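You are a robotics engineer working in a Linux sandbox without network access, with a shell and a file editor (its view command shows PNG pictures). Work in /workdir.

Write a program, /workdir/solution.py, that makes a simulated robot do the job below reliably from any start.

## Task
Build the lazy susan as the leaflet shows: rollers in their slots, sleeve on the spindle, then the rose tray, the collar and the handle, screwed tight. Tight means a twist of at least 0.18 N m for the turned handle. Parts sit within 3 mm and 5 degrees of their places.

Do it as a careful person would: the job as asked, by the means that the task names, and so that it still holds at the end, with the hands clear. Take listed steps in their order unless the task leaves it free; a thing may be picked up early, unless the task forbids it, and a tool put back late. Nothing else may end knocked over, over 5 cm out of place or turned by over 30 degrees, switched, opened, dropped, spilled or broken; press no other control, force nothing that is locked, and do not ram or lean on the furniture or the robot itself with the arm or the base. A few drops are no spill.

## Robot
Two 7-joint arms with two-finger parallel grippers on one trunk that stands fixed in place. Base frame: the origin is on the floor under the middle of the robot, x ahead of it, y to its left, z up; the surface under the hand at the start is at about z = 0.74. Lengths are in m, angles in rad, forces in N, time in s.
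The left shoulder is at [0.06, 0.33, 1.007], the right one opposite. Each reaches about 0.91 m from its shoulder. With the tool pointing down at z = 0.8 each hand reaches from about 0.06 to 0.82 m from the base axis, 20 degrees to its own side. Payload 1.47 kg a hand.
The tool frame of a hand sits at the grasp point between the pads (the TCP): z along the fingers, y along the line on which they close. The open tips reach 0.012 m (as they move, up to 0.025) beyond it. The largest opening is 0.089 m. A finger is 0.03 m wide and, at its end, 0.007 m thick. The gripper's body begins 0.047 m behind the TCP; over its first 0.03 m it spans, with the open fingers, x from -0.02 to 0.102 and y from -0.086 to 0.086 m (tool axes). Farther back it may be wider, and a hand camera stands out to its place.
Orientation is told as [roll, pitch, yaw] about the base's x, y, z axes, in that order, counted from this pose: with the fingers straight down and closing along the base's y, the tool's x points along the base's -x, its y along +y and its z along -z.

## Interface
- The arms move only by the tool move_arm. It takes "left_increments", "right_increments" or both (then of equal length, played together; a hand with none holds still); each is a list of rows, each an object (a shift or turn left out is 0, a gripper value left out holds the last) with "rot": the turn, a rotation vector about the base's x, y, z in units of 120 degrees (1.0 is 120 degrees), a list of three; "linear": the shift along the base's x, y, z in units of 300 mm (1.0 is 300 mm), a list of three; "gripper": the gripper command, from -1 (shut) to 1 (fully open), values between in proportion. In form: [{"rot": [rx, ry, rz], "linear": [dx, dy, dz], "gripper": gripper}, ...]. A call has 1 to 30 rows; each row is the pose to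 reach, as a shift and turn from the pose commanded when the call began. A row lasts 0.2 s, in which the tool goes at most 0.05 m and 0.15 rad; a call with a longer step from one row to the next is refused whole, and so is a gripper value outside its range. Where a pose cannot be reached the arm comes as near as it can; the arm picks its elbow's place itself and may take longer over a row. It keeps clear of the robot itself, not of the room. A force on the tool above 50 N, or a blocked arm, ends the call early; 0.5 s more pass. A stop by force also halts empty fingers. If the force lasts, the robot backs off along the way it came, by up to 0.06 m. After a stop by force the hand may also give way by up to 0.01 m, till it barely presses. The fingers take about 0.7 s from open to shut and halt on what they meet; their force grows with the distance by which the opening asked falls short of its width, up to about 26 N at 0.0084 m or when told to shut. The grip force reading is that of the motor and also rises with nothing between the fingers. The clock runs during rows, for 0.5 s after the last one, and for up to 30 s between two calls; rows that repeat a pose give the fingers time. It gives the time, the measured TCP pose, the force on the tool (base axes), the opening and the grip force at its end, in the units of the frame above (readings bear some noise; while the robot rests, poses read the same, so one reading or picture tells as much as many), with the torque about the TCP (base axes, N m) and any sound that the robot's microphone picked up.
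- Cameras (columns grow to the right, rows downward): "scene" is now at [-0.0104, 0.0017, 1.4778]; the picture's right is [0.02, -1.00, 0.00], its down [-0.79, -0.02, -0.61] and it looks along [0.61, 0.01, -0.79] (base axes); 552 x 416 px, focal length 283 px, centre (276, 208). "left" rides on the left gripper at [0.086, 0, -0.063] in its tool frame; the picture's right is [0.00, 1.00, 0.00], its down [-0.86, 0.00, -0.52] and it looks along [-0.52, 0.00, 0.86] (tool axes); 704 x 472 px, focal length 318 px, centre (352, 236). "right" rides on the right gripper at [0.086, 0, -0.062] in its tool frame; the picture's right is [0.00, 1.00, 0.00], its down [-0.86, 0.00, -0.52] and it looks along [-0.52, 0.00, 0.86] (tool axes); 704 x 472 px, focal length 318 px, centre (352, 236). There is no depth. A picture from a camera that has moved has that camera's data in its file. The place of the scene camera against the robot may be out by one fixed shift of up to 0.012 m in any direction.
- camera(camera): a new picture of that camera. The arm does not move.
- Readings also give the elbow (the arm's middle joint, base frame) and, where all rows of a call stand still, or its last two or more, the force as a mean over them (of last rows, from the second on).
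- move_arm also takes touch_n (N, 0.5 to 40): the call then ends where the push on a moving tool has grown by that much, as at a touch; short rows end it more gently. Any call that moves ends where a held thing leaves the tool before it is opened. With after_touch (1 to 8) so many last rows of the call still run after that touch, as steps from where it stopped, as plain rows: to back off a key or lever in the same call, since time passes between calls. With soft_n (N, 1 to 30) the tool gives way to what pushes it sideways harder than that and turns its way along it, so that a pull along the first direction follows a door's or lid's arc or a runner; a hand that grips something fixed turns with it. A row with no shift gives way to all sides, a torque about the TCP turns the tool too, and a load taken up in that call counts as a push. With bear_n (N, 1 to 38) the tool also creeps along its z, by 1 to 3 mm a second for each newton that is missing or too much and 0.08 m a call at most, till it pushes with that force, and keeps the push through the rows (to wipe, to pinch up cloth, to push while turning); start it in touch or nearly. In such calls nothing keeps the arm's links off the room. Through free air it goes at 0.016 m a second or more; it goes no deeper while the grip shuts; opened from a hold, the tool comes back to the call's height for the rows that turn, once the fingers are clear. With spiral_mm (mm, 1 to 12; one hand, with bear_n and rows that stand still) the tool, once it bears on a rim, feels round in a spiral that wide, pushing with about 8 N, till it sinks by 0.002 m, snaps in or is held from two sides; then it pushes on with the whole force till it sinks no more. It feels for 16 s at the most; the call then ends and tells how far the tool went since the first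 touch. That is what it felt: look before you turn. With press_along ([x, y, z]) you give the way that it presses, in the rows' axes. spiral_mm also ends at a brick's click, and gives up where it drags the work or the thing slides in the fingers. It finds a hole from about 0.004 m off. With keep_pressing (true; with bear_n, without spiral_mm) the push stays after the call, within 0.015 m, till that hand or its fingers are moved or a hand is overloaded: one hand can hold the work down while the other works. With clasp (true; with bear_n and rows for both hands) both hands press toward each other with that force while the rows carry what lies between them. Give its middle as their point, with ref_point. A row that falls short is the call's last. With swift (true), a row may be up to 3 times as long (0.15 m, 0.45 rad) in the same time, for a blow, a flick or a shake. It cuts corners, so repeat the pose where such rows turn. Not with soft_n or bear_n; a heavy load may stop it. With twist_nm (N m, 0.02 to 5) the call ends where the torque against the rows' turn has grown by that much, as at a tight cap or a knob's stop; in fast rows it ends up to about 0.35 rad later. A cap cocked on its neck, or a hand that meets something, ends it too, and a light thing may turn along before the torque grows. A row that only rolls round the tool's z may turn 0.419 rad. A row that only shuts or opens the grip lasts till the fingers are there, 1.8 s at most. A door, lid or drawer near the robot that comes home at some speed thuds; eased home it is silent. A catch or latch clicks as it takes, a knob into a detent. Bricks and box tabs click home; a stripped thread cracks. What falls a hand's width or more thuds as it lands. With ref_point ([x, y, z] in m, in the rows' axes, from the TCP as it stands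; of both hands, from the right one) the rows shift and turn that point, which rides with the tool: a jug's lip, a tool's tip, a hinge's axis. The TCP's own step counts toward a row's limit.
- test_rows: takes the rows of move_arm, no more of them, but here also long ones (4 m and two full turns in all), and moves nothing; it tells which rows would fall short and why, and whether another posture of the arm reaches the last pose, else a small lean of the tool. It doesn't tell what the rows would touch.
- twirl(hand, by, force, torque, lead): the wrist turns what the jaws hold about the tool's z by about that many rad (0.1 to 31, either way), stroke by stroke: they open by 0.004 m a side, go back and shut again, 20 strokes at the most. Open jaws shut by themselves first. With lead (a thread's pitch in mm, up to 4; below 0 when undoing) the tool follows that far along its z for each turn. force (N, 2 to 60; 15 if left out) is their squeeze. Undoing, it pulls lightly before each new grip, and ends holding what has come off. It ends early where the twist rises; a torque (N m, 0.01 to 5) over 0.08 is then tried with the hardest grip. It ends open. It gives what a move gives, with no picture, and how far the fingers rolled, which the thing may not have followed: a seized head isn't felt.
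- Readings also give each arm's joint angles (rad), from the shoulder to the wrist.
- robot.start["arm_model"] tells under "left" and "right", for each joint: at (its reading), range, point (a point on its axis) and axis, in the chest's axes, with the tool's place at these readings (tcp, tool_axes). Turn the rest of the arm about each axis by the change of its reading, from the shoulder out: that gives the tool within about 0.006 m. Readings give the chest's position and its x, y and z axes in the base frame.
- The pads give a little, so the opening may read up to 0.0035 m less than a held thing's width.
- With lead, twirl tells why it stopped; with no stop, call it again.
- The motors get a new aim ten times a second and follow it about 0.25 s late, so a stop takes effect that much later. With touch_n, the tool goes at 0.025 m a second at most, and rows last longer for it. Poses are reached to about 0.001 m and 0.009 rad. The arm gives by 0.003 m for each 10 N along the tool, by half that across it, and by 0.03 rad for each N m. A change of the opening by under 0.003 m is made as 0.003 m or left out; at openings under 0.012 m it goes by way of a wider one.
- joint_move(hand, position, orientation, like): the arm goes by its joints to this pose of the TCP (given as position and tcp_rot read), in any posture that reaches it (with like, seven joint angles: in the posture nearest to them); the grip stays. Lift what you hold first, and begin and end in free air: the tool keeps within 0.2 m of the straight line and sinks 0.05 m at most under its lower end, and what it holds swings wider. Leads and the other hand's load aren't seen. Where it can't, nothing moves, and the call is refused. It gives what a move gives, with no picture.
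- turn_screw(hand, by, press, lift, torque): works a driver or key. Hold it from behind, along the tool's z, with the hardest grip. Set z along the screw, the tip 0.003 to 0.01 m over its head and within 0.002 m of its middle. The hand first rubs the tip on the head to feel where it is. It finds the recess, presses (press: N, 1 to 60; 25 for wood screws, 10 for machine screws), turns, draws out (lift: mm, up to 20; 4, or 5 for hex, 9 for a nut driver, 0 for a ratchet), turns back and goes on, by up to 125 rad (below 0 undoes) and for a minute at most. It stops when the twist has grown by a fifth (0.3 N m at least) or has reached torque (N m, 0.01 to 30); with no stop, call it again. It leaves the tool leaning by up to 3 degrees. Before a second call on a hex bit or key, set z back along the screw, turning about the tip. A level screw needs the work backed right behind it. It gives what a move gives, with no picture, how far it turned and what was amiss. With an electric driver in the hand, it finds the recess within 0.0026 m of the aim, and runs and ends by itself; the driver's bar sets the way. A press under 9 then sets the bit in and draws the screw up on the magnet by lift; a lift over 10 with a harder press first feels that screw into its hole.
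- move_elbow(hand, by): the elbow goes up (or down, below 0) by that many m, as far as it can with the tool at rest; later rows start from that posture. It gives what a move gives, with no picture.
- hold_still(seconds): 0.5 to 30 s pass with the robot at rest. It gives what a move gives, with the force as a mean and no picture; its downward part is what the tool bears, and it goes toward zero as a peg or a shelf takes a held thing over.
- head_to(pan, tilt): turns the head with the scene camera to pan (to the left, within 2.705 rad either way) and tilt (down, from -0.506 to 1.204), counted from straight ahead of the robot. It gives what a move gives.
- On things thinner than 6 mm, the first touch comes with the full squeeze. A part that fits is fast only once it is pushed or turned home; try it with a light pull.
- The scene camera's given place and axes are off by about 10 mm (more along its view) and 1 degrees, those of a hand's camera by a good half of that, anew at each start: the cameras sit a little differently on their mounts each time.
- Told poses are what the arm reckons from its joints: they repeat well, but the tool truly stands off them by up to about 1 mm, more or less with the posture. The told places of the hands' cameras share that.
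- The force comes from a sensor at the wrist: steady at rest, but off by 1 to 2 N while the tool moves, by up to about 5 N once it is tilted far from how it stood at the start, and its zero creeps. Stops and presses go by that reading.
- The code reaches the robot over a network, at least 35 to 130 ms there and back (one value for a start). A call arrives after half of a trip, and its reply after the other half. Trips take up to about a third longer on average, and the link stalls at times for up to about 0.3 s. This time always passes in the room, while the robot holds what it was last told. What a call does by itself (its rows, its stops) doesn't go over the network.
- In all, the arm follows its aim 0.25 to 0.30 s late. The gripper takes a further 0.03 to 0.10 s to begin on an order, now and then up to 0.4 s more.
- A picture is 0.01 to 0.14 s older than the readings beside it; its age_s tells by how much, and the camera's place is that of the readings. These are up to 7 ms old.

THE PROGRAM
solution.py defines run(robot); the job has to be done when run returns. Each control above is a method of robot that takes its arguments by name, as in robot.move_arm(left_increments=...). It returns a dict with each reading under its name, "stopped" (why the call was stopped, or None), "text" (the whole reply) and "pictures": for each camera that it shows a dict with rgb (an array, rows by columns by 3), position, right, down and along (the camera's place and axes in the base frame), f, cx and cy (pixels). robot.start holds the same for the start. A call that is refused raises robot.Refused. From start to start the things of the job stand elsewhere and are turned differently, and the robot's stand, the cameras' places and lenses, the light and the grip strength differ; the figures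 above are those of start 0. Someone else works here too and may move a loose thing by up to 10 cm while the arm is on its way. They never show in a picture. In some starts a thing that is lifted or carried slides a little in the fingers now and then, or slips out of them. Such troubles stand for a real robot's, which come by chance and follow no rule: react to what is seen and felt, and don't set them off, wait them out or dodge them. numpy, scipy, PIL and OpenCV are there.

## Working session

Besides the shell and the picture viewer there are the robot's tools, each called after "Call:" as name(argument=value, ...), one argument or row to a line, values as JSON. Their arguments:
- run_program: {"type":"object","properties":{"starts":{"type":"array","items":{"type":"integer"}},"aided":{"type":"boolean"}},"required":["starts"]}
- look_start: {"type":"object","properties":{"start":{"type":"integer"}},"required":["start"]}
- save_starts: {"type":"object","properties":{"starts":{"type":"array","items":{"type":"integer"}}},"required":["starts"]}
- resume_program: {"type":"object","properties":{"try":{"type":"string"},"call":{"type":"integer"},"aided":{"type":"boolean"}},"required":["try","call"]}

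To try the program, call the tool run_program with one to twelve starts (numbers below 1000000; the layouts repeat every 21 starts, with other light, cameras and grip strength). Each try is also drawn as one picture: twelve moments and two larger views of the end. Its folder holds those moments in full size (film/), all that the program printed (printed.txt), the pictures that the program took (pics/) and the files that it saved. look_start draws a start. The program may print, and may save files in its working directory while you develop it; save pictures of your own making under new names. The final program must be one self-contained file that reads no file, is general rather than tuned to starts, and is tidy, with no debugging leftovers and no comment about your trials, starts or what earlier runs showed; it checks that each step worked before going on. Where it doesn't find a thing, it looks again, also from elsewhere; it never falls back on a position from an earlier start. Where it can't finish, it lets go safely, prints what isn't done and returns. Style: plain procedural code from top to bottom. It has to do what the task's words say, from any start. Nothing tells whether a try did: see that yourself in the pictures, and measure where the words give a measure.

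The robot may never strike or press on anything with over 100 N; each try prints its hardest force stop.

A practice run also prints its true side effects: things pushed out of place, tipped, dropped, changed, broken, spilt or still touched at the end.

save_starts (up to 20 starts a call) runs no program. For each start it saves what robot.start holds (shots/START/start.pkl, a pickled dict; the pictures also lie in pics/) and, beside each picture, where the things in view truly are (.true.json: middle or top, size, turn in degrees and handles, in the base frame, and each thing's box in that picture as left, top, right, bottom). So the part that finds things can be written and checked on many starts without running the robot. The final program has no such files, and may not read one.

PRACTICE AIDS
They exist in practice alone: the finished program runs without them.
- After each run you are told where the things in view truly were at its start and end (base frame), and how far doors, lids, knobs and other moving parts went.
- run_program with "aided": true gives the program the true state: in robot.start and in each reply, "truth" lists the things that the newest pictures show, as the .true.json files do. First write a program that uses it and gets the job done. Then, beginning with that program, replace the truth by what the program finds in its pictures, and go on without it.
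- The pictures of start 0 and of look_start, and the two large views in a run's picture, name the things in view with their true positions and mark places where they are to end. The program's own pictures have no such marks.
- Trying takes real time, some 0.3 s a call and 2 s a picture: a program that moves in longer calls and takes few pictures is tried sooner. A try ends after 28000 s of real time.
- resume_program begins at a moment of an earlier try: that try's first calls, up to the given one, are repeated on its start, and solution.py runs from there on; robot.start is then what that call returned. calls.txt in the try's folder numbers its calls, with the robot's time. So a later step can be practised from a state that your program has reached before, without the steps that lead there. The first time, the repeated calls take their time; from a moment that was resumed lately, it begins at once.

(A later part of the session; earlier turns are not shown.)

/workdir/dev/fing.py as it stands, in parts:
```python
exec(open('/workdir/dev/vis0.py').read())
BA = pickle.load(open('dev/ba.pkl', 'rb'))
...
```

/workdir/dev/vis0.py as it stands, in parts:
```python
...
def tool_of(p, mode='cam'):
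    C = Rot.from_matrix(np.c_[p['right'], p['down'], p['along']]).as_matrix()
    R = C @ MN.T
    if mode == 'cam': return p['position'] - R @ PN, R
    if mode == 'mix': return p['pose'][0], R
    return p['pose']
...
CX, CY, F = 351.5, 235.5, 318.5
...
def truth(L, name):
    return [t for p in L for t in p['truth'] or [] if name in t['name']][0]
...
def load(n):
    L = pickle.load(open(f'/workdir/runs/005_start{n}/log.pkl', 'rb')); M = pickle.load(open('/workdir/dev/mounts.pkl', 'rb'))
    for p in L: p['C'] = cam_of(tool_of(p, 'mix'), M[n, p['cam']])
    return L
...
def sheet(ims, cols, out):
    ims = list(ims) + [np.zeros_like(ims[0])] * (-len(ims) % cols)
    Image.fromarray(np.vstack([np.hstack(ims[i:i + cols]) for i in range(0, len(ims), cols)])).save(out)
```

```bash
cd /workdir; df -h . | tail -1; mkdir -p src; cat > src/p0_head.py <<'EOF'
"""Builds the lazy susan: three rollers, the sleeve, the tray, the collar and the handle."""
import math

import cv2
import numpy as np
from scipy.ndimage import gaussian_filter1d, map_coordinates
from scipy.optimize import least_squares
from scipy.spatial.transform import Rotation

HANDS = ('left', 'right')
UP = np.array([0.0, 0.0, 1.0])

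# The gripper and its camera, in the tool's axes.
FULL_OPENING = 0.089
TIP_REACH = ([0.0, 0.014, 0.035, 0.06, 0.089], [0.024, 0.02414, 0.02341, 0.02003, 0.01104])
CAMERA_PLACE = np.array([0.0863, 0.0, -0.0629])
CAMERA_AXES = Rotation.from_matrix([[0, -0.8557, -0.5174], [1, 0, 0], [0, -0.5174, 0.8557]]).as_matrix()

# Every part is a turned shape, given by its section: (radius, height from its middle) in mm.
SECTIONS = {
    'roller': [(0, -15), (2.5, -15), (2.5, -7), (15, -7), (15, 7), (2.5, 7), (2.5, 15), (0, 15)],
    'sleeve': [(4.2, -25.7), (8, -25.7), (8.7, -25), (8.7, 25), (8, 25.7), (4.2, 25.7)],
    'collar': [(4.2, -4), (17, -4), (17, 4), (4.2, 4)],
    'handle': [(0, -31), (14, -31), (14, -28), (11, -24), (9.4, -18), (10.5, -11), (14, -4), (18, 4), (20, 13),
               (18.5, 20), (14, 27), (7, 30.3), (0, 31)],
    'tray': [(9.4, -19), (122, -19), (125, -12), (125, 3), (118, 3), (116, -9), (20, -9), (20, 17), (18, 19), (9.4, 19)],
    'spindle': [(0, -35.5), (4, -35.5), (4, 34.7), (3.2, 35.5), (0, 35.5)],
}
SECTIONS = {name: np.array(points) / 1000 for name, points in SECTIONS.items()}

state = {}


# ---------------------------------------------------------------- geometry

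def unit(vector):
    return vector / np.linalg.norm(vector, axis=-1, keepdims=True)


def heading(angle):
    return np.array([math.cos(angle), math.sin(angle), 0.0])


def turn_by(rotation_vector):
    return cv2.Rodrigues(np.asarray(rotation_vector, float))[0]


def turn_between(start, end):
    return Rotation.from_matrix(end @ start.T).as_rotvec()


def axis_frame(axis, up=UP):
    """Axes with z along the given one and y level."""
    side = np.cross(up, axis)
    side = unit(side) if np.linalg.norm(side) > 1e-6 else np.array([0.0, 1.0, 0.0])
    return np.column_stack([np.cross(side, axis), side, axis])


def tool_axes(bearing, tilt=0.0):
    """The tool pointing down, its camera side toward the bearing and its fingers tilted that way."""
    return Rotation.from_euler('ZY', [bearing, -tilt]).as_matrix() @ np.diag([1.0, -1.0, -1.0])


def tip_reach(opening):
    return float(np.interp(opening, *TIP_REACH))


def radius_of(name):
    return SECTIONS[name][:, 0].max()


def half_length(name):
    return SECTIONS[name][:, 1].max()


def make_part(name, middle, axis=UP):
    return {'name': name, 'middle': np.array(middle, float), 'axis': unit(np.array(axis, float))}


def section_rings(part, count=24):
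    """The circles through the corners of a part's section, as (corner, point, xyz)."""
    angles = np.linspace(0, 2 * math.pi, count, endpoint=False)
    radius, height = SECTIONS[part['name']].T[:, :, None]
    local = np.stack([radius * np.cos(angles), radius * np.sin(angles), height + 0 * angles], -1)
    return local @ axis_frame(part['axis']).T + part['middle']


def inside_part(part, points):
    """Which of the points lie in the part's material."""
    name = part['name']
    cell, half = 0.0002, half_length(name)
    if name not in state['solids']:
        corners = np.round((SECTIONS[name] + [0, half]) / cell).astype(np.int32)
        solid = np.zeros(corners.max(0)[::-1] + 2, np.uint8)
        state['solids'][name] = cv2.erode(cv2.fillPoly(solid, [corners], 1), np.ones((3, 3)), borderValue=1) > 0
        state['solids'][name][0] = False
    solid = state['solids'][name]
    offset = points - part['middle']
    height = offset @ part['axis']
    radius = np.sqrt(np.maximum((offset ** 2).sum(-1) - height ** 2, 0))
    rows = np.clip(np.round((height + half) / cell), 0, solid.shape[0] - 1).astype(int)
    return solid[rows, np.minimum(np.round(radius / cell), solid.shape[1] - 1).astype(int)]


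def inside_fingers(points, opening, margin=0.0005):
    """Which of the points, in the tool's axes, lie in a finger."""
    across, out, back = abs(points[..., 0]), abs(points[..., 1]) - opening / 2, tip_reach(opening) - points[..., 2]
    pad = (across < 0.0162 + margin) & (out < 0.007 + margin) & (back > -margin)
    rib = (across < 0.009 + margin) & (out < 0.014 + margin) & (back > 0.022 - margin)
    links = (across < 0.02) & (back > 0.04)
    return (out > 0.0002) & (pad | rib | links)
EOF
cat > src/p2_vision.py <<'EOF'


# ---------------------------------------------------------------- pictures and edges

def place_camera(shot, mount):
    """Sets a hand camera's place from the tool's pose and the camera's error on its mount."""
    shot['eye'] = shot['tcp'] + shot['tool'] @ (CAMERA_PLACE + mount[:3])
    shot['axes'] = shot['tool'] @ CAMERA_AXES @ turn_by(mount[3:6])


def project(shot, points):
    seen = (points - shot['eye']) @ shot['axes']
    return seen[..., :2] / np.maximum(seen[..., 2:], 1e-3) * shot['f'] + shot['centre']


def back_project(shot, pixels, height):
    flat = (np.asarray(pixels, float) - shot['centre']) / shot['f']
    rays = np.concatenate([flat, np.ones_like(flat[..., :1])], -1) @ shot['axes'].T
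    return shot['eye'] + rays * ((height - shot['eye'][2]) / np.minimum(rays[..., 2], -1e-3))[..., None]


def in_picture(shot, pixels, border=3):
    size = np.array(shot['rgb'].shape[1::-1])
    return ((pixels > border) & (pixels < size - 1 - border)).all(-1)


def sample(image, pixels):
    if image.ndim == 3:
        return np.stack([sample(image[..., k], pixels) for k in range(image.shape[2])], -1)
    return map_coordinates(image, [pixels[..., 1], pixels[..., 0]], order=1, mode='nearest', output=np.float32)


def hidden(shot, points, parts=()):
    """Which of the points the fingers or the given parts hide from the camera."""
    steps = np.concatenate([np.arange(0.0008, 0.01, 0.0008), np.arange(0.01, 0.06, 0.002), np.arange(0.06, 0.2, 0.004)])
    rays = points[:, None] + unit(shot['eye'] - points)[:, None] * steps[:, None]
    blocked = np.zeros(rays.shape[:2], bool)
    if 'tool' in shot:
        blocked |= inside_fingers((rays - shot['tcp']) @ shot['tool'], shot['opening'])
    for part in parts:
        blocked |= inside_part(part, rays)
    return (blocked & (steps < np.linalg.norm(shot['eye'] - points, axis=1)[:, None])).any(1)


def find_edges(image, pixels, normals, reach):
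    """The strongest edge within reach pixels along each normal: its distance and its strength.

    In a picture of one channel only steps down count, in a colour picture any change does.
    """
    steps = np.arange(-reach - 2, reach + 2.01, 0.25)
    lines = pixels[:, None] + normals[:, None] * steps[:, None]
    sideways = (normals[:, ::-1] * [-1, 1])[:, None]
    values = sum(sample(image, lines + k * sideways) for k in (-1, 0, 1)) / 3
    slope = 4 * gaussian_filter1d(values, 3, axis=1, order=1)
    strength = np.linalg.norm(slope, axis=2) if image.ndim == 3 else -slope
    peaks = (strength[:, 8:-8] >= strength[:, 7:-9]) & (strength[:, 8:-8] > strength[:, 9:-7])
    best = 8 + np.argmax(strength[:, 8:-8] * peaks / (1 + (steps[8:-8] / reach) ** 2), axis=1)
    before, top, after = (strength[np.arange(len(pixels)), best + k] for k in (-1, 0, 1))
    shift = np.clip(0.5 * (before - after) / np.minimum(before - 2 * top + after, -1e-9), -1, 1)
    return steps[best] + 0.25 * shift, top * peaks[np.arange(len(pixels)), best - 8]


def match_edges(shot, image, points, tangents, outward, reach):
    """Pairs the points of a model's outline with edges of a picture: pixels, normals and weights."""
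    pixels = project(shot, points)
    normals = unit(project(shot, points + 1e-4 * tangents) - pixels + 1e-12)[:, ::-1] * [1, -1]
    normals *= np.where((normals * (project(shot, points + 1e-4 * outward) - pixels)).sum(1) < 0, -1, 1)[:, None]
    distance, strength = find_edges(image, pixels, normals, reach)
    weights = np.clip(strength / 4 - 0.5, 0, 1) * in_picture(shot, pixels)
    return pixels + normals * distance[:, None], normals, weights


def edge_errors(shot, points, match):
    pixels, normals, weights = match
    return ((project(shot, points) - pixels) * normals).sum(1) * weights


def robust_fit(errors, start, reach):
    return least_squares(errors, start, loss='cauchy', f_scale=max(0.4, reach / 5), x_scale='jac', max_nfev=12).x


def part_outline(part, eye):
    """The visible edges of a part in its own axes: points, tangents, outward directions and which are its contour."""
    section = SECTIONS[part['name']]
    eye = (eye - part['middle']) @ axis_frame(part['axis'])
    eye_radius, eye_angle = math.hypot(*eye[:2]), math.atan2(eye[1], eye[0])
    runs = np.roll(section, -1, 0) - section
    faces = unit(runs)[:, ::-1] * [1, -1]
    rows = []
    for k, (radius, height) in enumerate(section):
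        angles = np.linspace(0, 2 * math.pi, int(np.clip(radius * 3500, 20, 100)), endpoint=False)
        sight = np.column_stack([eye_radius * np.cos(angles - eye_angle) - radius, 0 * angles + eye[2] - height])
        front, back = sight @ faces[k] > 0, sight @ faces[k - 1] > 0
        convex = runs[k - 1, 0] * runs[k, 1] > runs[k - 1, 1] * runs[k, 0]
        crease = faces[k] @ faces[k - 1] < 0.5
        if radius > 0 and convex:
            outward = faces[k] + faces[k - 1]
            for i in np.flatnonzero((front != back) | (front & crease)):
                rows.append([radius, height, angles[i], 0, 1, 0, *outward, front[i] != back[i]])
        if faces[k, 0] > 0.05 and eye_radius > 1e-4:
            count = max(1, round(np.linalg.norm(runs[k]) / 0.002))
            for r, h in section[k] + runs[k] * ((np.arange(count) + 0.5) / count)[:, None]:
                cosine = (r + faces[k, 1] / faces[k, 0] * (h - eye[2])) / eye_radius
                if abs(cosine) < 1:
                    rows += [[r, h, eye_angle + side * math.acos(cosine), runs[k, 0], 0, runs[k, 1], *faces[k], 1]
                             for side in (1, -1)]
    rows = np.array(rows, float)
    radial = np.column_stack([np.cos(rows[:, 2]), np.sin(rows[:, 2]), 0 * rows[:, 2]])
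    points = radial * rows[:, :1] + UP * rows[:, 1:2]
    tangents = radial * rows[:, 3:4] + np.cross(UP, radial) * rows[:, 4:5] + UP * rows[:, 5:6]
    return points, unit(tangents), radial * rows[:, 6:7] + UP * rows[:, 7:8], rows[:, 8] > 0
EOF
cat > dev/prof.py <<'EOF'
exec(open('/workdir/dev/vis0.py').read())
exec(open('/workdir/src/p0_head.py').read()); exec(open('/workdir/src/p2_vision.py').read())
state['solids'] = {}
def mk(p):
    t, R = tool_of(p, 'mix')
    return dict(rgb=p['rgb'].astype(np.float32), eye=p['C'][0], axes=p['C'][1], tcp=t, tool=R, opening=p['opening'], f=F, centre=np.array([CX, CY]))
def fit(part, shots, free_tilt=True, reaches=(6, 4, 3, 2)):
    for reach in reaches:
        Q = axis_frame(part['axis']); M = []
        for s in shots:
            P, T, O, C = part_outline(part, s['eye']); W = P @ Q.T + part['middle']
            k = ~hidden(s, W, [part]) & (W[:, 2] > part.get('floor', 0))
            M.append((s, P[k] @ Q.T, match_edges(s, s['rgb'], W[k], T[k] @ Q.T, O[k] @ Q.T, reach), P[k], O[k]))
        def err(x):
            R = turn_by(Q @ [x[3], x[4], 0])
            return np.concatenate([edge_errors(s, P @ R.T + part['middle'] + x[:3], m) for s, P, m, _, _ in M] + [x[3:] * (1 if free_tilt else 1e4)])
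        x = robust_fit(err, np.zeros(5), reach)
        part = dict(part, middle=part['middle'] + x[:3], axis=turn_by(Q @ [x[3], x[4], 0]) @ part['axis'])
    return part
def unroll(part, shots, out):
    # edge points as (r, h) found in the pictures
    Q = axis_frame(part['axis'])
    for s in shots:
        P, T, O, C = part_outline(part, s['eye']); W = P @ Q.T + part['middle']
        k = ~hidden(s, W, [part]) & (W[:, 2] > part.get('floor', 0)); P, T, O, W = P[k], T[k], O[k], W[k]
        m = match_edges(s, s['rgb'], W, T @ Q.T, O @ Q.T, 3.5)
        e = edge_errors(s, W, m); O = unit(O)
        sc = ((project(s, W + 1e-4 * O @ Q.T) - project(s, W)) * m[1]).sum(1) / 1e-4
        X = P - O * (e / sc)[:, None]; k = (m[2] > 0.99) & (sc > 900)
        out.append(np.c_[np.hypot(X[k, 0], X[k, 1]), X[k, 2], np.hypot(P[k, 0], P[k, 1]), P[k, 2], -(e / sc)[k]] * 1000)
def overlay(part, s, px=400):
    Q = axis_frame(part['axis']); P, T, O, C = part_outline(part, s['eye']); W = P @ Q.T + part['middle']
    uv = project(s, W[~hidden(s, W, [part]) & (W[:, 2] > part.get('floor', 0))]); c = project(s, part['middle']); h = abs(uv - c).max() * 1.2; k = px / 2 / h
    im = cv2.warpAffine(s['rgb'].astype(np.uint8), np.array([[k, 0, px / 2 - k * c[0]], [0, k, px / 2 - k * c[1]]]), (px, px), flags=cv2.INTER_CUBIC)
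    for u in (uv - c) * k + px / 2: cv2.circle(im, tuple(np.round(u).astype(int).tolist()), 1, (0, 255, 255), -1)
    return im
if __name__ == '__main__':
    import sys
    ims = []
    for name in sys.argv[1:]:
        out = []
        for n in [1, 4, 6, 8, 13, 14, 16, 19]:
            L = load(n); t = truth(L, name); shots = [mk(p) for p in L if p['tag'] == name]
            y, ti = np.radians([t['yaw'], t['tilt']])
            ax = -heading(y) * math.sin(ti) + UP * math.cos(ti)
            if name == 'roller':
                ax = heading(y + math.pi / 2); t = [q for q in L[-1]['truth'] + L[-8]['truth'] if 'roller' in q['name']]; t = min(t, key=lambda q: q['centre'][0])
            p0 = make_part(name, t['centre'], ax)
            if name == 'roller': p0['floor'] = 0.772
            p = fit(p0, shots, name == 'handle')
            print(name, n, ((p['middle'] - p0['middle']) * 1000).round(1), p['middle'][2].round(4), np.degrees(np.arccos(p['axis'][2])).round(1), t['tilt'])
            unroll(p, shots, out)
            if n in (4, 14): ims += [overlay(p, s) for s in shots[:2]]
        out = np.vstack(out)
        for key in sorted({(round(a, 1), round(b, 1)) for a, b in out[:, 2:4].tolist()}, key=lambda k: k[::-1]):
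            k = (abs(out[:, 2:4] - key) < 0.06).all(1)
            if k.sum() > 12 and (name == 'handle' or k.sum() > 40): print(key, k.sum(), np.median(out[k, :2], 0).round(2), end=' | ')
        print()
    sheet(ims, 4, 'v/a.png')
EOF
python3 dev/prof.py handle tray collar sleeve
```

```text
/dev/vda        252G  1.9G   80G   3% /
handle 1 [-0.3  0.6 -0.6] 0.7594 90.2 91
handle 4 [2.4 2.5 3.2] 0.7632 76.9 91
handle 6 [-0.5  0.7  0.1] 0.7771 2.1 0
handle 8 [1.9 0.8 1.4] 0.7564 81.1 66
handle 13 [-0.  -0.2 -0.9] 0.7761 1.4 0
handle 14 [-1.2  1.4  0.7] 0.7627 65.8 76
handle 16 [0.6 0.5 0.8] 0.7648 83.4 84
handle 19 [ 0.5 -0.1  0.6] 0.7776 2.0 0
(14.0, -31.0) 201 [ 14.03 -31.03] | (14.0, -28.0) 16 [ 13.63 -28.12] | (16.5, 1.0) 13 [16.95  0.77] | (18.0, 4.0) 13 [18.64  3.77] | (20.0, 13.0) 335 [19.76 13.  ] | (19.8, 13.9) 15 [19.87 13.89] | (19.4, 15.6) 17 [19.32 15.6 ] | (19.1, 17.4) 13 [19.12 17.39] | (18.5, 20.0) 82 [18.63 20.05] | (14.6, 26.1) 15 [14.55 26.12] | (14.0, 27.0) 43 [13.98 26.97] | (11.4, 28.2) 13 [11.33 28.14] | (9.6, 29.1) 13 [ 9.43 28.66] | (7.9, 29.9) 13 [ 7.48 29.05] | (7.0, 30.3) 31 [ 6.94 30.09] | 
tray 1 [ 0.5  0.2 -0.8] 0.7642 0.0 0
tray 4 [-0.3  0.2 -0.4] 0.7646 0.0 0
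tray 6 [ 0.3 -0.8 -0.5] 0.7645 0.0 0
tray 8 [ 0.   0.  -1.1] 0.7639 0.0 0
tray 13 [ 0.2  0.  -0.6] 0.7644 0.0 0
tray 14 [-0.1  0.1 -0.4] 0.7646 0.0 0
tray 16 [ 0.2 -0.5 -0.3] 0.7647 0.0 0
tray 19 [ 1.3 -0.4 -0.1] 0.7649 0.0 0
(9.4, -19.0) 236 [  9.75 -18.65] | (20.0, -8.0) 48 [20.06 -8.  ] | (20.0, -6.0) 48 [20.15 -6.  ] | (20.0, -4.0) 48 [20.25 -4.  ] | (20.0, -2.0) 48 [20.31 -2.  ] | (20.0, 0.0) 48 [20.34  0.  ] | (20.0, 2.0) 48 [20.35  2.  ] | (125.0, 3.0) 1785 [124.9   2.9] | (20.0, 4.0) 48 [20.37  4.  ] | (20.0, 6.0) 48 [20.37  6.  ] | (20.0, 8.0) 48 [20.45  8.  ] | (20.0, 10.0) 45 [20.44 10.  ] | (20.0, 12.0) 45 [20.41 12.  ] | (20.0, 14.0) 42 [20.41 14.  ] | (20.0, 16.0) 44 [20.41 16.  ] | (20.0, 17.0) 942 [20.16 17.07] | (9.4, 19.0) 560 [ 9.4 19. ] | 
collar 1 [-0.2  0.3 -1.5] 0.7485 0.0 0
collar 4 [-0.1 -0.1 -1. ] 0.749 0.0 0
collar 6 [-0.4  0.7 -1.1] 0.7489 0.0 0
collar 8 [0.1 0.4 0.1] 0.7501 0.0 0
collar 13 [ 0.1  0.2 -0.9] 0.7491 0.0 0
collar 14 [-0.3 -1.  -0.7] 0.7493 0.0 0
collar 16 [-0.2 -0.4 -1.2] 0.7488 0.0 0
collar 19 [-0.6  0.1 -1.3] 0.7487 0.0 0
(4.2, -4.0) 205 [ 4.46 -3.74] | (17.0, -4.0) 190 [15.95 -2.95] | (4.2, 4.0) 275 [4.17 4.03] | (17.0, 4.0) 930 [16.88  3.88] | 
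sleeve 1 [ 0.4 -0.1 -0.8] 0.7712 0.0 0
sleeve 4 [-0.5 -0.  -0.6] 0.7714 0.0 0
sleeve 6 [-0.2  0.6 -1.3] 0.7707 0.0 0
sleeve 8 [0.1 0.9 0.1] 0.7721 0.0 0
sleeve 13 [ 0.5 -0.6 -0.5] 0.7715 0.0 0
sleeve 14 [ 1.5 -0.1  2.2] 0.7742 0.0 0
sleeve 16 [-0.5 -0.5 -1.9] 0.7701 0.0 0
sleeve 19 [ 0.3  0.5 -2.6] 0.7694 0.0 0
(4.2, -25.7) 122 [  5.05 -24.85] | (8.7, -25.0) 78 [  8.76 -25.03] | (8.7, 25.0) 366 [ 8.02 24.72] | (4.2, 25.7) 284 [ 4.12 25.78] | 
```

View /workdir/v/a.png

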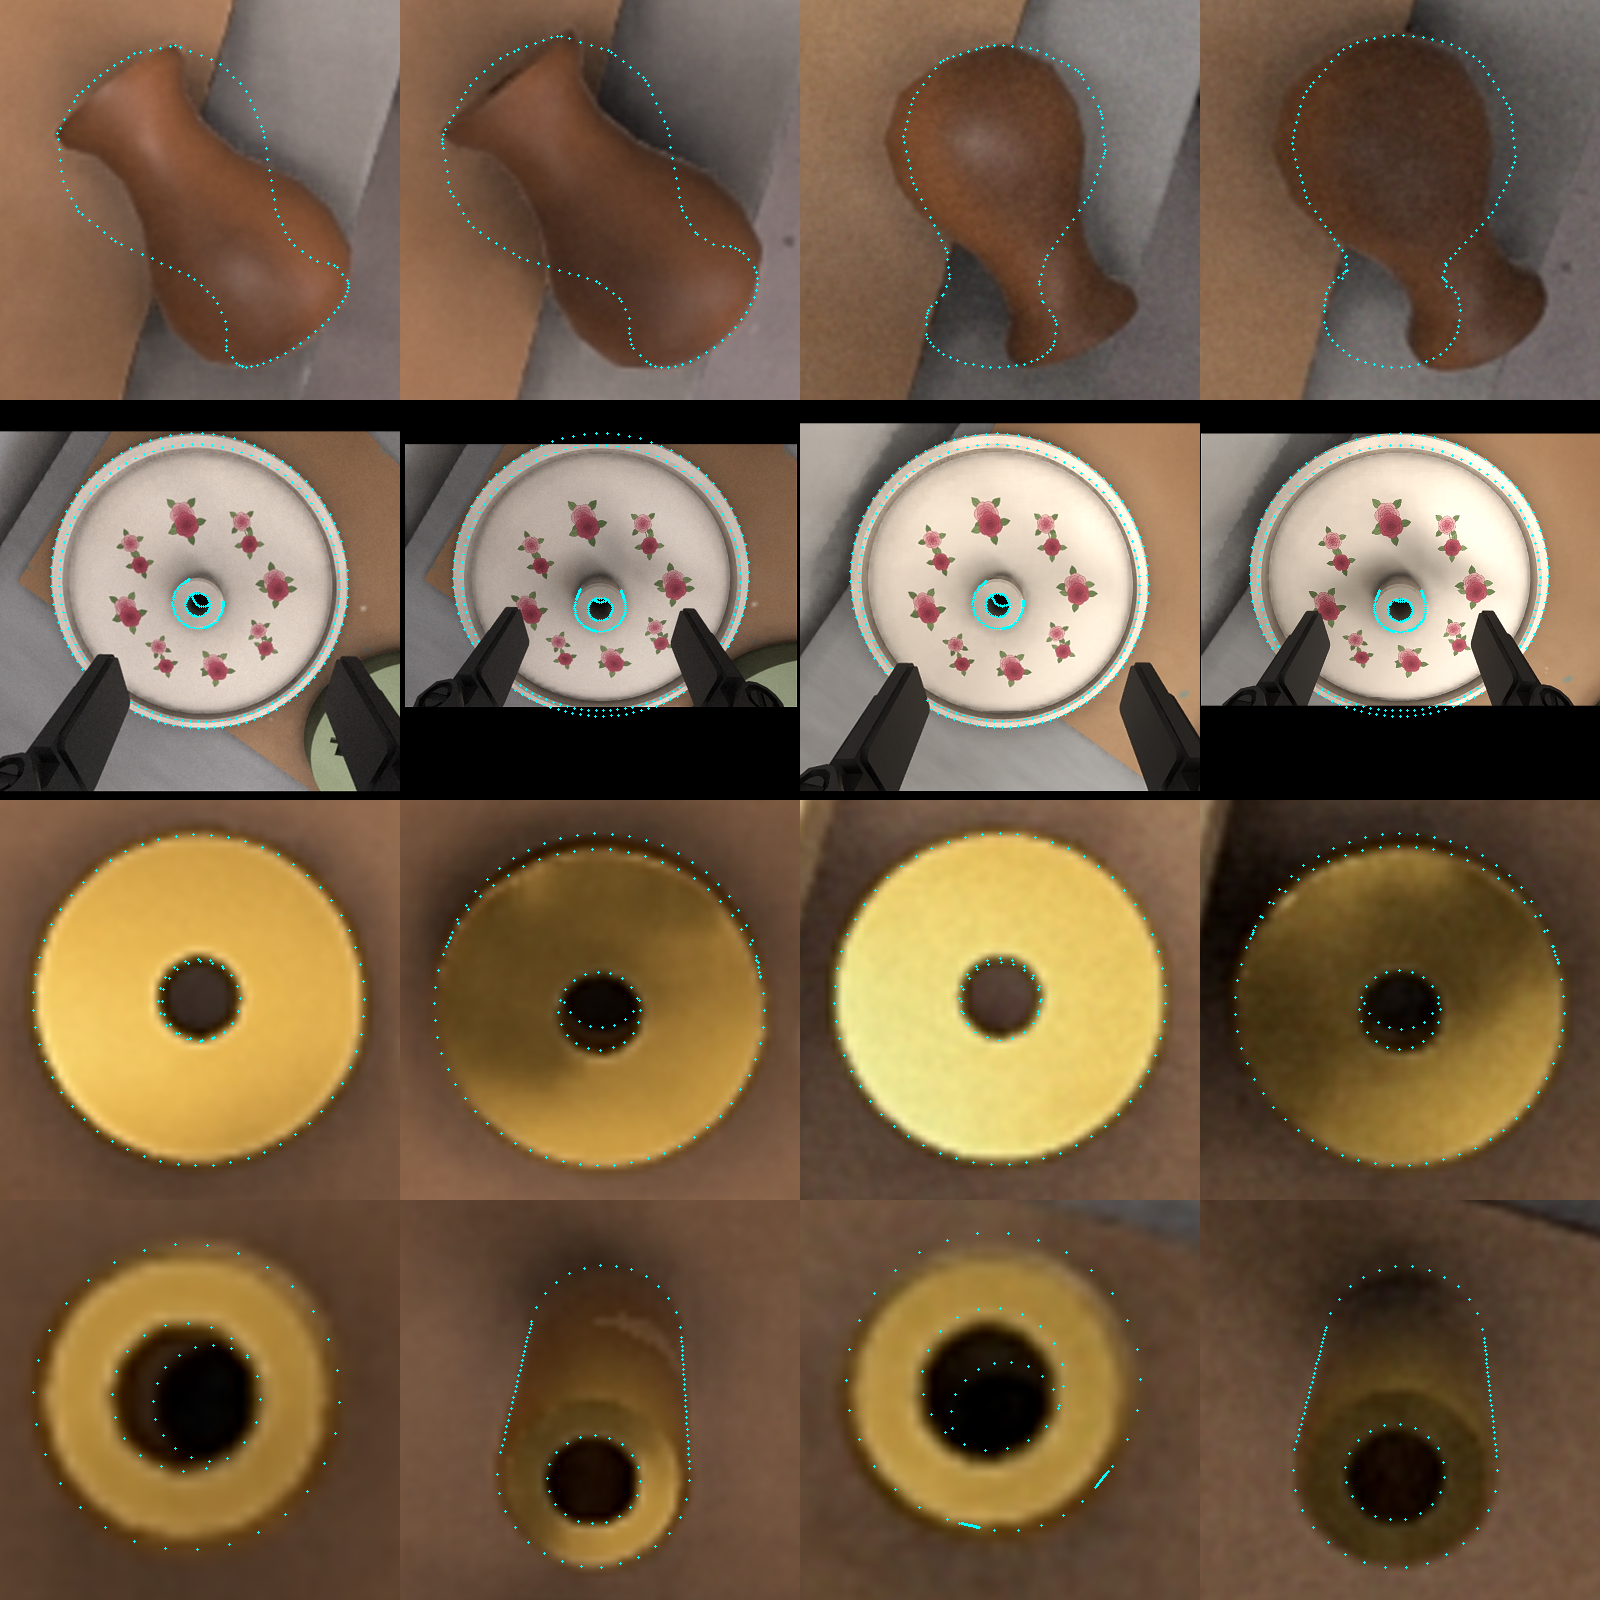

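```bash
cd /workdir; ls; ls dev src runs; cat src/p0_head.py; cat src/p2_vision.py
```

```text
dev
pics
runs
shots
solution.py
src
start0
v
dev:
ba.pkl
ba.py
col.py
e1.py
e2.py
e3.py
fing.py
iktest.py
kin0.py
lib0.py
lib1.py
mont.py
mounts.pkl
prof.py
vis0.py

runs:
002_start20
003_start0
004_start0
005_start1
005_start13
005_start14
005_start16
005_start19
005_start4
005_start6
005_start8

src:
p0_head.py
p2_vision.py
"""Builds the lazy susan: three rollers, the sleeve, the tray, the collar and the handle."""
import math

import cv2
import numpy as np
from scipy.ndimage import gaussian_filter1d, map_coordinates
from scipy.optimize import least_squares
from scipy.spatial.transform import Rotation

HANDS = ('left', 'right')
UP = np.array([0.0, 0.0, 1.0])

# The gripper and its camera, in the tool's axes.
FULL_OPENING = 0.089
TIP_REACH = ([0.0, 0.014, 0.035, 0.06, 0.089], [0.024, 0.02414, 0.02341, 0.02003, 0.01104])
CAMERA_PLACE = np.array([0.0863, 0.0, -0.0629])
CAMERA_AXES = Rotation.from_matrix([[0, -0.8557, -0.5174], [1, 0, 0], [0, -0.5174, 0.8557]]).as_matrix()

# Every part is a turned shape, given by its section: (radius, height from its middle) in mm.
SECTIONS = {
    'roller': [(0, -15), (2.5, -15), (2.5, -7), (15, -7), (15, 7), (2.5, 7), (2.5, 15), (0, 15)],
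    'sleeve': [(4.2, -25.7), (8, -25.7), (8.7, -25), (8.7, 25), (8, 25.7), (4.2, 25.7)],
    'collar': [(4.2, -4), (17, -4), (17, 4), (4.2, 4)],
    'handle': [(0, -31), (14, -31), (14, -28), (11, -24), (9.4, -18), (10.5, -11), (14, -4), (18, 4), (20, 13),
               (18.5, 20), (14, 27), (7, 30.3), (0, 31)],
    'tray': [(9.4, -19), (122, -19), (125, -12), (125, 3), (118, 3), (116, -9), (20, -9), (20, 17), (18, 19), (9.4, 19)],
    'spindle': [(0, -35.5), (4, -35.5), (4, 34.7), (3.2, 35.5), (0, 35.5)],
}
SECTIONS = {name: np.array(points) / 1000 for name, points in SECTIONS.items()}

state = {}


# ---------------------------------------------------------------- geometry

def unit(vector):
    return vector / np.linalg.norm(vector, axis=-1, keepdims=True)


def heading(angle):
    return np.array([math.cos(angle), math.sin(angle), 0.0])


def turn_by(rotation_vector):
    return cv2.Rodrigues(np.asarray(rotation_vector, float))[0]


def turn_between(start, end):
    return Rotation.from_matrix(end @ start.T).as_rotvec()


def axis_frame(axis, up=UP):
    """Axes with z along the given one and y level."""
    side = np.cross(up, axis)
    side = unit(side) if np.linalg.norm(side) > 1e-6 else np.array([0.0, 1.0, 0.0])
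    return np.column_stack([np.cross(side, axis), side, axis])


def tool_axes(bearing, tilt=0.0):
    """The tool pointing down, its camera side toward the bearing and its fingers tilted that way."""
    return Rotation.from_euler('ZY', [bearing, -tilt]).as_matrix() @ np.diag([1.0, -1.0, -1.0])


def tip_reach(opening):
    return float(np.interp(opening, *TIP_REACH))


def radius_of(name):
    return SECTIONS[name][:, 0].max()


def half_length(name):
    return SECTIONS[name][:, 1].max()


def make_part(name, middle, axis=UP):
    return {'name': name, 'middle': np.array(middle, float), 'axis': unit(np.array(axis, float))}


def section_rings(part, count=24):
    """The circles through the corners of a part's section, as (corner, point, xyz)."""
    angles = np.linspace(0, 2 * math.pi, count, endpoint=False)
    radius, height = SECTIONS[part['name']].T[:, :, None]
    local = np.stack([radius * np.cos(angles), radius * np.sin(angles), height + 0 * angles], -1)
    return local @ axis_frame(part['axis']).T + part['middle']


def inside_part(part, points):
    """Which of the points lie in the part's material."""
    name = part['name']
    cell, half = 0.0002, half_length(name)
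    if name not in state['solids']:
        corners = np.round((SECTIONS[name] + [0, half]) / cell).astype(np.int32)
        solid = np.zeros(corners.max(0)[::-1] + 2, np.uint8)
        state['solids'][name] = cv2.erode(cv2.fillPoly(solid, [corners], 1), np.ones((3, 3)), borderValue=1) > 0
        state['solids'][name][0] = False
    solid = state['solids'][name]
    offset = points - part['middle']
    height = offset @ part['axis']
    radius = np.sqrt(np.maximum((offset ** 2).sum(-1) - height ** 2, 0))
    rows = np.clip(np.round((height + half) / cell), 0, solid.shape[0] - 1).astype(int)
    return solid[rows, np.minimum(np.round(radius / cell), solid.shape[1] - 1).astype(int)]


def inside_fingers(points, opening, margin=0.0005):
    """Which of the points, in the tool's axes, lie in a finger."""
    across, out, back = abs(points[..., 0]), abs(points[..., 1]) - opening / 2, tip_reach(opening) - points[..., 2]
    pad = (across < 0.0162 + margin) & (out < 0.007 + margin) & (back > -margin)
    rib = (across < 0.009 + margin) & (out < 0.014 + margin) & (back > 0.022 - margin)
    links = (across < 0.02) & (back > 0.04)
    return (out > 0.0002) & (pad | rib | links)


# ---------------------------------------------------------------- pictures and edges

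def place_camera(shot, mount):
    """Sets a hand camera's place from the tool's pose and the camera's error on its mount."""
    shot['eye'] = shot['tcp'] + shot['tool'] @ (CAMERA_PLACE + mount[:3])
    shot['axes'] = shot['tool'] @ CAMERA_AXES @ turn_by(mount[3:6])


def project(shot, points):
    seen = (points - shot['eye']) @ shot['axes']
    return seen[..., :2] / np.maximum(seen[..., 2:], 1e-3) * shot['f'] + shot['centre']


def back_project(shot, pixels, height):
    flat = (np.asarray(pixels, float) - shot['centre']) / shot['f']
    rays = np.concatenate([flat, np.ones_like(flat[..., :1])], -1) @ shot['axes'].T
    return shot['eye'] + rays * ((height - shot['eye'][2]) / np.minimum(rays[..., 2], -1e-3))[..., None]


def in_picture(shot, pixels, border=3):
    size = np.array(shot['rgb'].shape[1::-1])
    return ((pixels > border) & (pixels < size - 1 - border)).all(-1)


def sample(image, pixels):
    if image.ndim == 3:
        return np.stack([sample(image[..., k], pixels) for k in range(image.shape[2])], -1)
    return map_coordinates(image, [pixels[..., 1], pixels[..., 0]], order=1, mode='nearest', output=np.float32)


def hidden(shot, points, parts=()):
    """Which of the points the fingers or the given parts hide from the camera."""
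    steps = np.concatenate([np.arange(0.0008, 0.01, 0.0008), np.arange(0.01, 0.06, 0.002), np.arange(0.06, 0.2, 0.004)])
    rays = points[:, None] + unit(shot['eye'] - points)[:, None] * steps[:, None]
    blocked = np.zeros(rays.shape[:2], bool)
    if 'tool' in shot:
        blocked |= inside_fingers((rays - shot['tcp']) @ shot['tool'], shot['opening'])
    for part in parts:
        blocked |= inside_part(part, rays)
    return (blocked & (steps < np.linalg.norm(shot['eye'] - points, axis=1)[:, None])).any(1)


def find_edges(image, pixels, normals, reach):
    """The strongest edge within reach pixels along each normal: its distance and its strength.

    In a picture of one channel only steps down count, in a colour picture any change does.
    """
    steps = np.arange(-reach - 2, reach + 2.01, 0.25)
    lines = pixels[:, None] + normals[:, None] * steps[:, None]
    sideways = (normals[:, ::-1] * [-1, 1])[:, None]
    values = sum(sample(image, lines + k * sideways) for k in (-1, 0, 1)) / 3
    slope = 4 * gaussian_filter1d(values, 3, axis=1, order=1)
    strength = np.linalg.norm(slope, axis=2) if image.ndim == 3 else -slope
    peaks = (strength[:, 8:-8] >= strength[:, 7:-9]) & (strength[:, 8:-8] > strength[:, 9:-7])
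    best = 8 + np.argmax(strength[:, 8:-8] * peaks / (1 + (steps[8:-8] / reach) ** 2), axis=1)
    before, top, after = (strength[np.arange(len(pixels)), best + k] for k in (-1, 0, 1))
    shift = np.clip(0.5 * (before - after) / np.minimum(before - 2 * top + after, -1e-9), -1, 1)
    return steps[best] + 0.25 * shift, top * peaks[np.arange(len(pixels)), best - 8]


def match_edges(shot, image, points, tangents, outward, reach):
    """Pairs the points of a model's outline with edges of a picture: pixels, normals and weights."""
    pixels = project(shot, points)
    normals = unit(project(shot, points + 1e-4 * tangents) - pixels + 1e-12)[:, ::-1] * [1, -1]
    normals *= np.where((normals * (project(shot, points + 1e-4 * outward) - pixels)).sum(1) < 0, -1, 1)[:, None]
    distance, strength = find_edges(image, pixels, normals, reach)
    weights = np.clip(strength / 4 - 0.5, 0, 1) * in_picture(shot, pixels)
    return pixels + normals * distance[:, None], normals, weights


def edge_errors(shot, points, match):
    pixels, normals, weights = match
    return ((project(shot, points) - pixels) * normals).sum(1) * weights


def robust_fit(errors, start, reach):
    return least_squares(errors, start, loss='cauchy', f_scale=max(0.4, reach / 5), x_scale='jac', max_nfev=12).x


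def part_outline(part, eye):
    """The visible edges of a part in its own axes: points, tangents, outward directions and which are its contour."""
    section = SECTIONS[part['name']]
    eye = (eye - part['middle']) @ axis_frame(part['axis'])
    eye_radius, eye_angle = math.hypot(*eye[:2]), math.atan2(eye[1], eye[0])
    runs = np.roll(section, -1, 0) - section
    faces = unit(runs)[:, ::-1] * [1, -1]
    rows = []
    for k, (radius, height) in enumerate(section):
        angles = np.linspace(0, 2 * math.pi, int(np.clip(radius * 3500, 20, 100)), endpoint=False)
        sight = np.column_stack([eye_radius * np.cos(angles - eye_angle) - radius, 0 * angles + eye[2] - height])
        front, back = sight @ faces[k] > 0, sight @ faces[k - 1] > 0
        convex = runs[k - 1, 0] * runs[k, 1] > runs[k - 1, 1] * runs[k, 0]
        crease = faces[k] @ faces[k - 1] < 0.5
        if radius > 0 and convex:
            outward = faces[k] + faces[k - 1]
            for i in np.flatnonzero((front != back) | (front & crease)):
                rows.append([radius, height, angles[i], 0, 1, 0, *outward, front[i] != back[i]])
        if faces[k, 0] > 0.05 and eye_radius > 1e-4:
            count = max(1, round(np.linalg.norm(runs[k]) / 0.002))
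            for r, h in section[k] + runs[k] * ((np.arange(count) + 0.5) / count)[:, None]:
                cosine = (r + faces[k, 1] / faces[k, 0] * (h - eye[2])) / eye_radius
                if abs(cosine) < 1:
                    rows += [[r, h, eye_angle + side * math.acos(cosine), runs[k, 0], 0, runs[k, 1], *faces[k], 1]
                             for side in (1, -1)]
    rows = np.array(rows, float)
    radial = np.column_stack([np.cos(rows[:, 2]), np.sin(rows[:, 2]), 0 * rows[:, 2]])
    points = radial * rows[:, :1] + UP * rows[:, 1:2]
    tangents = radial * rows[:, 3:4] + np.cross(UP, radial) * rows[:, 4:5] + UP * rows[:, 5:6]
    return points, unit(tangents), radial * rows[:, 6:7] + UP * rows[:, 7:8], rows[:, 8] > 0
```

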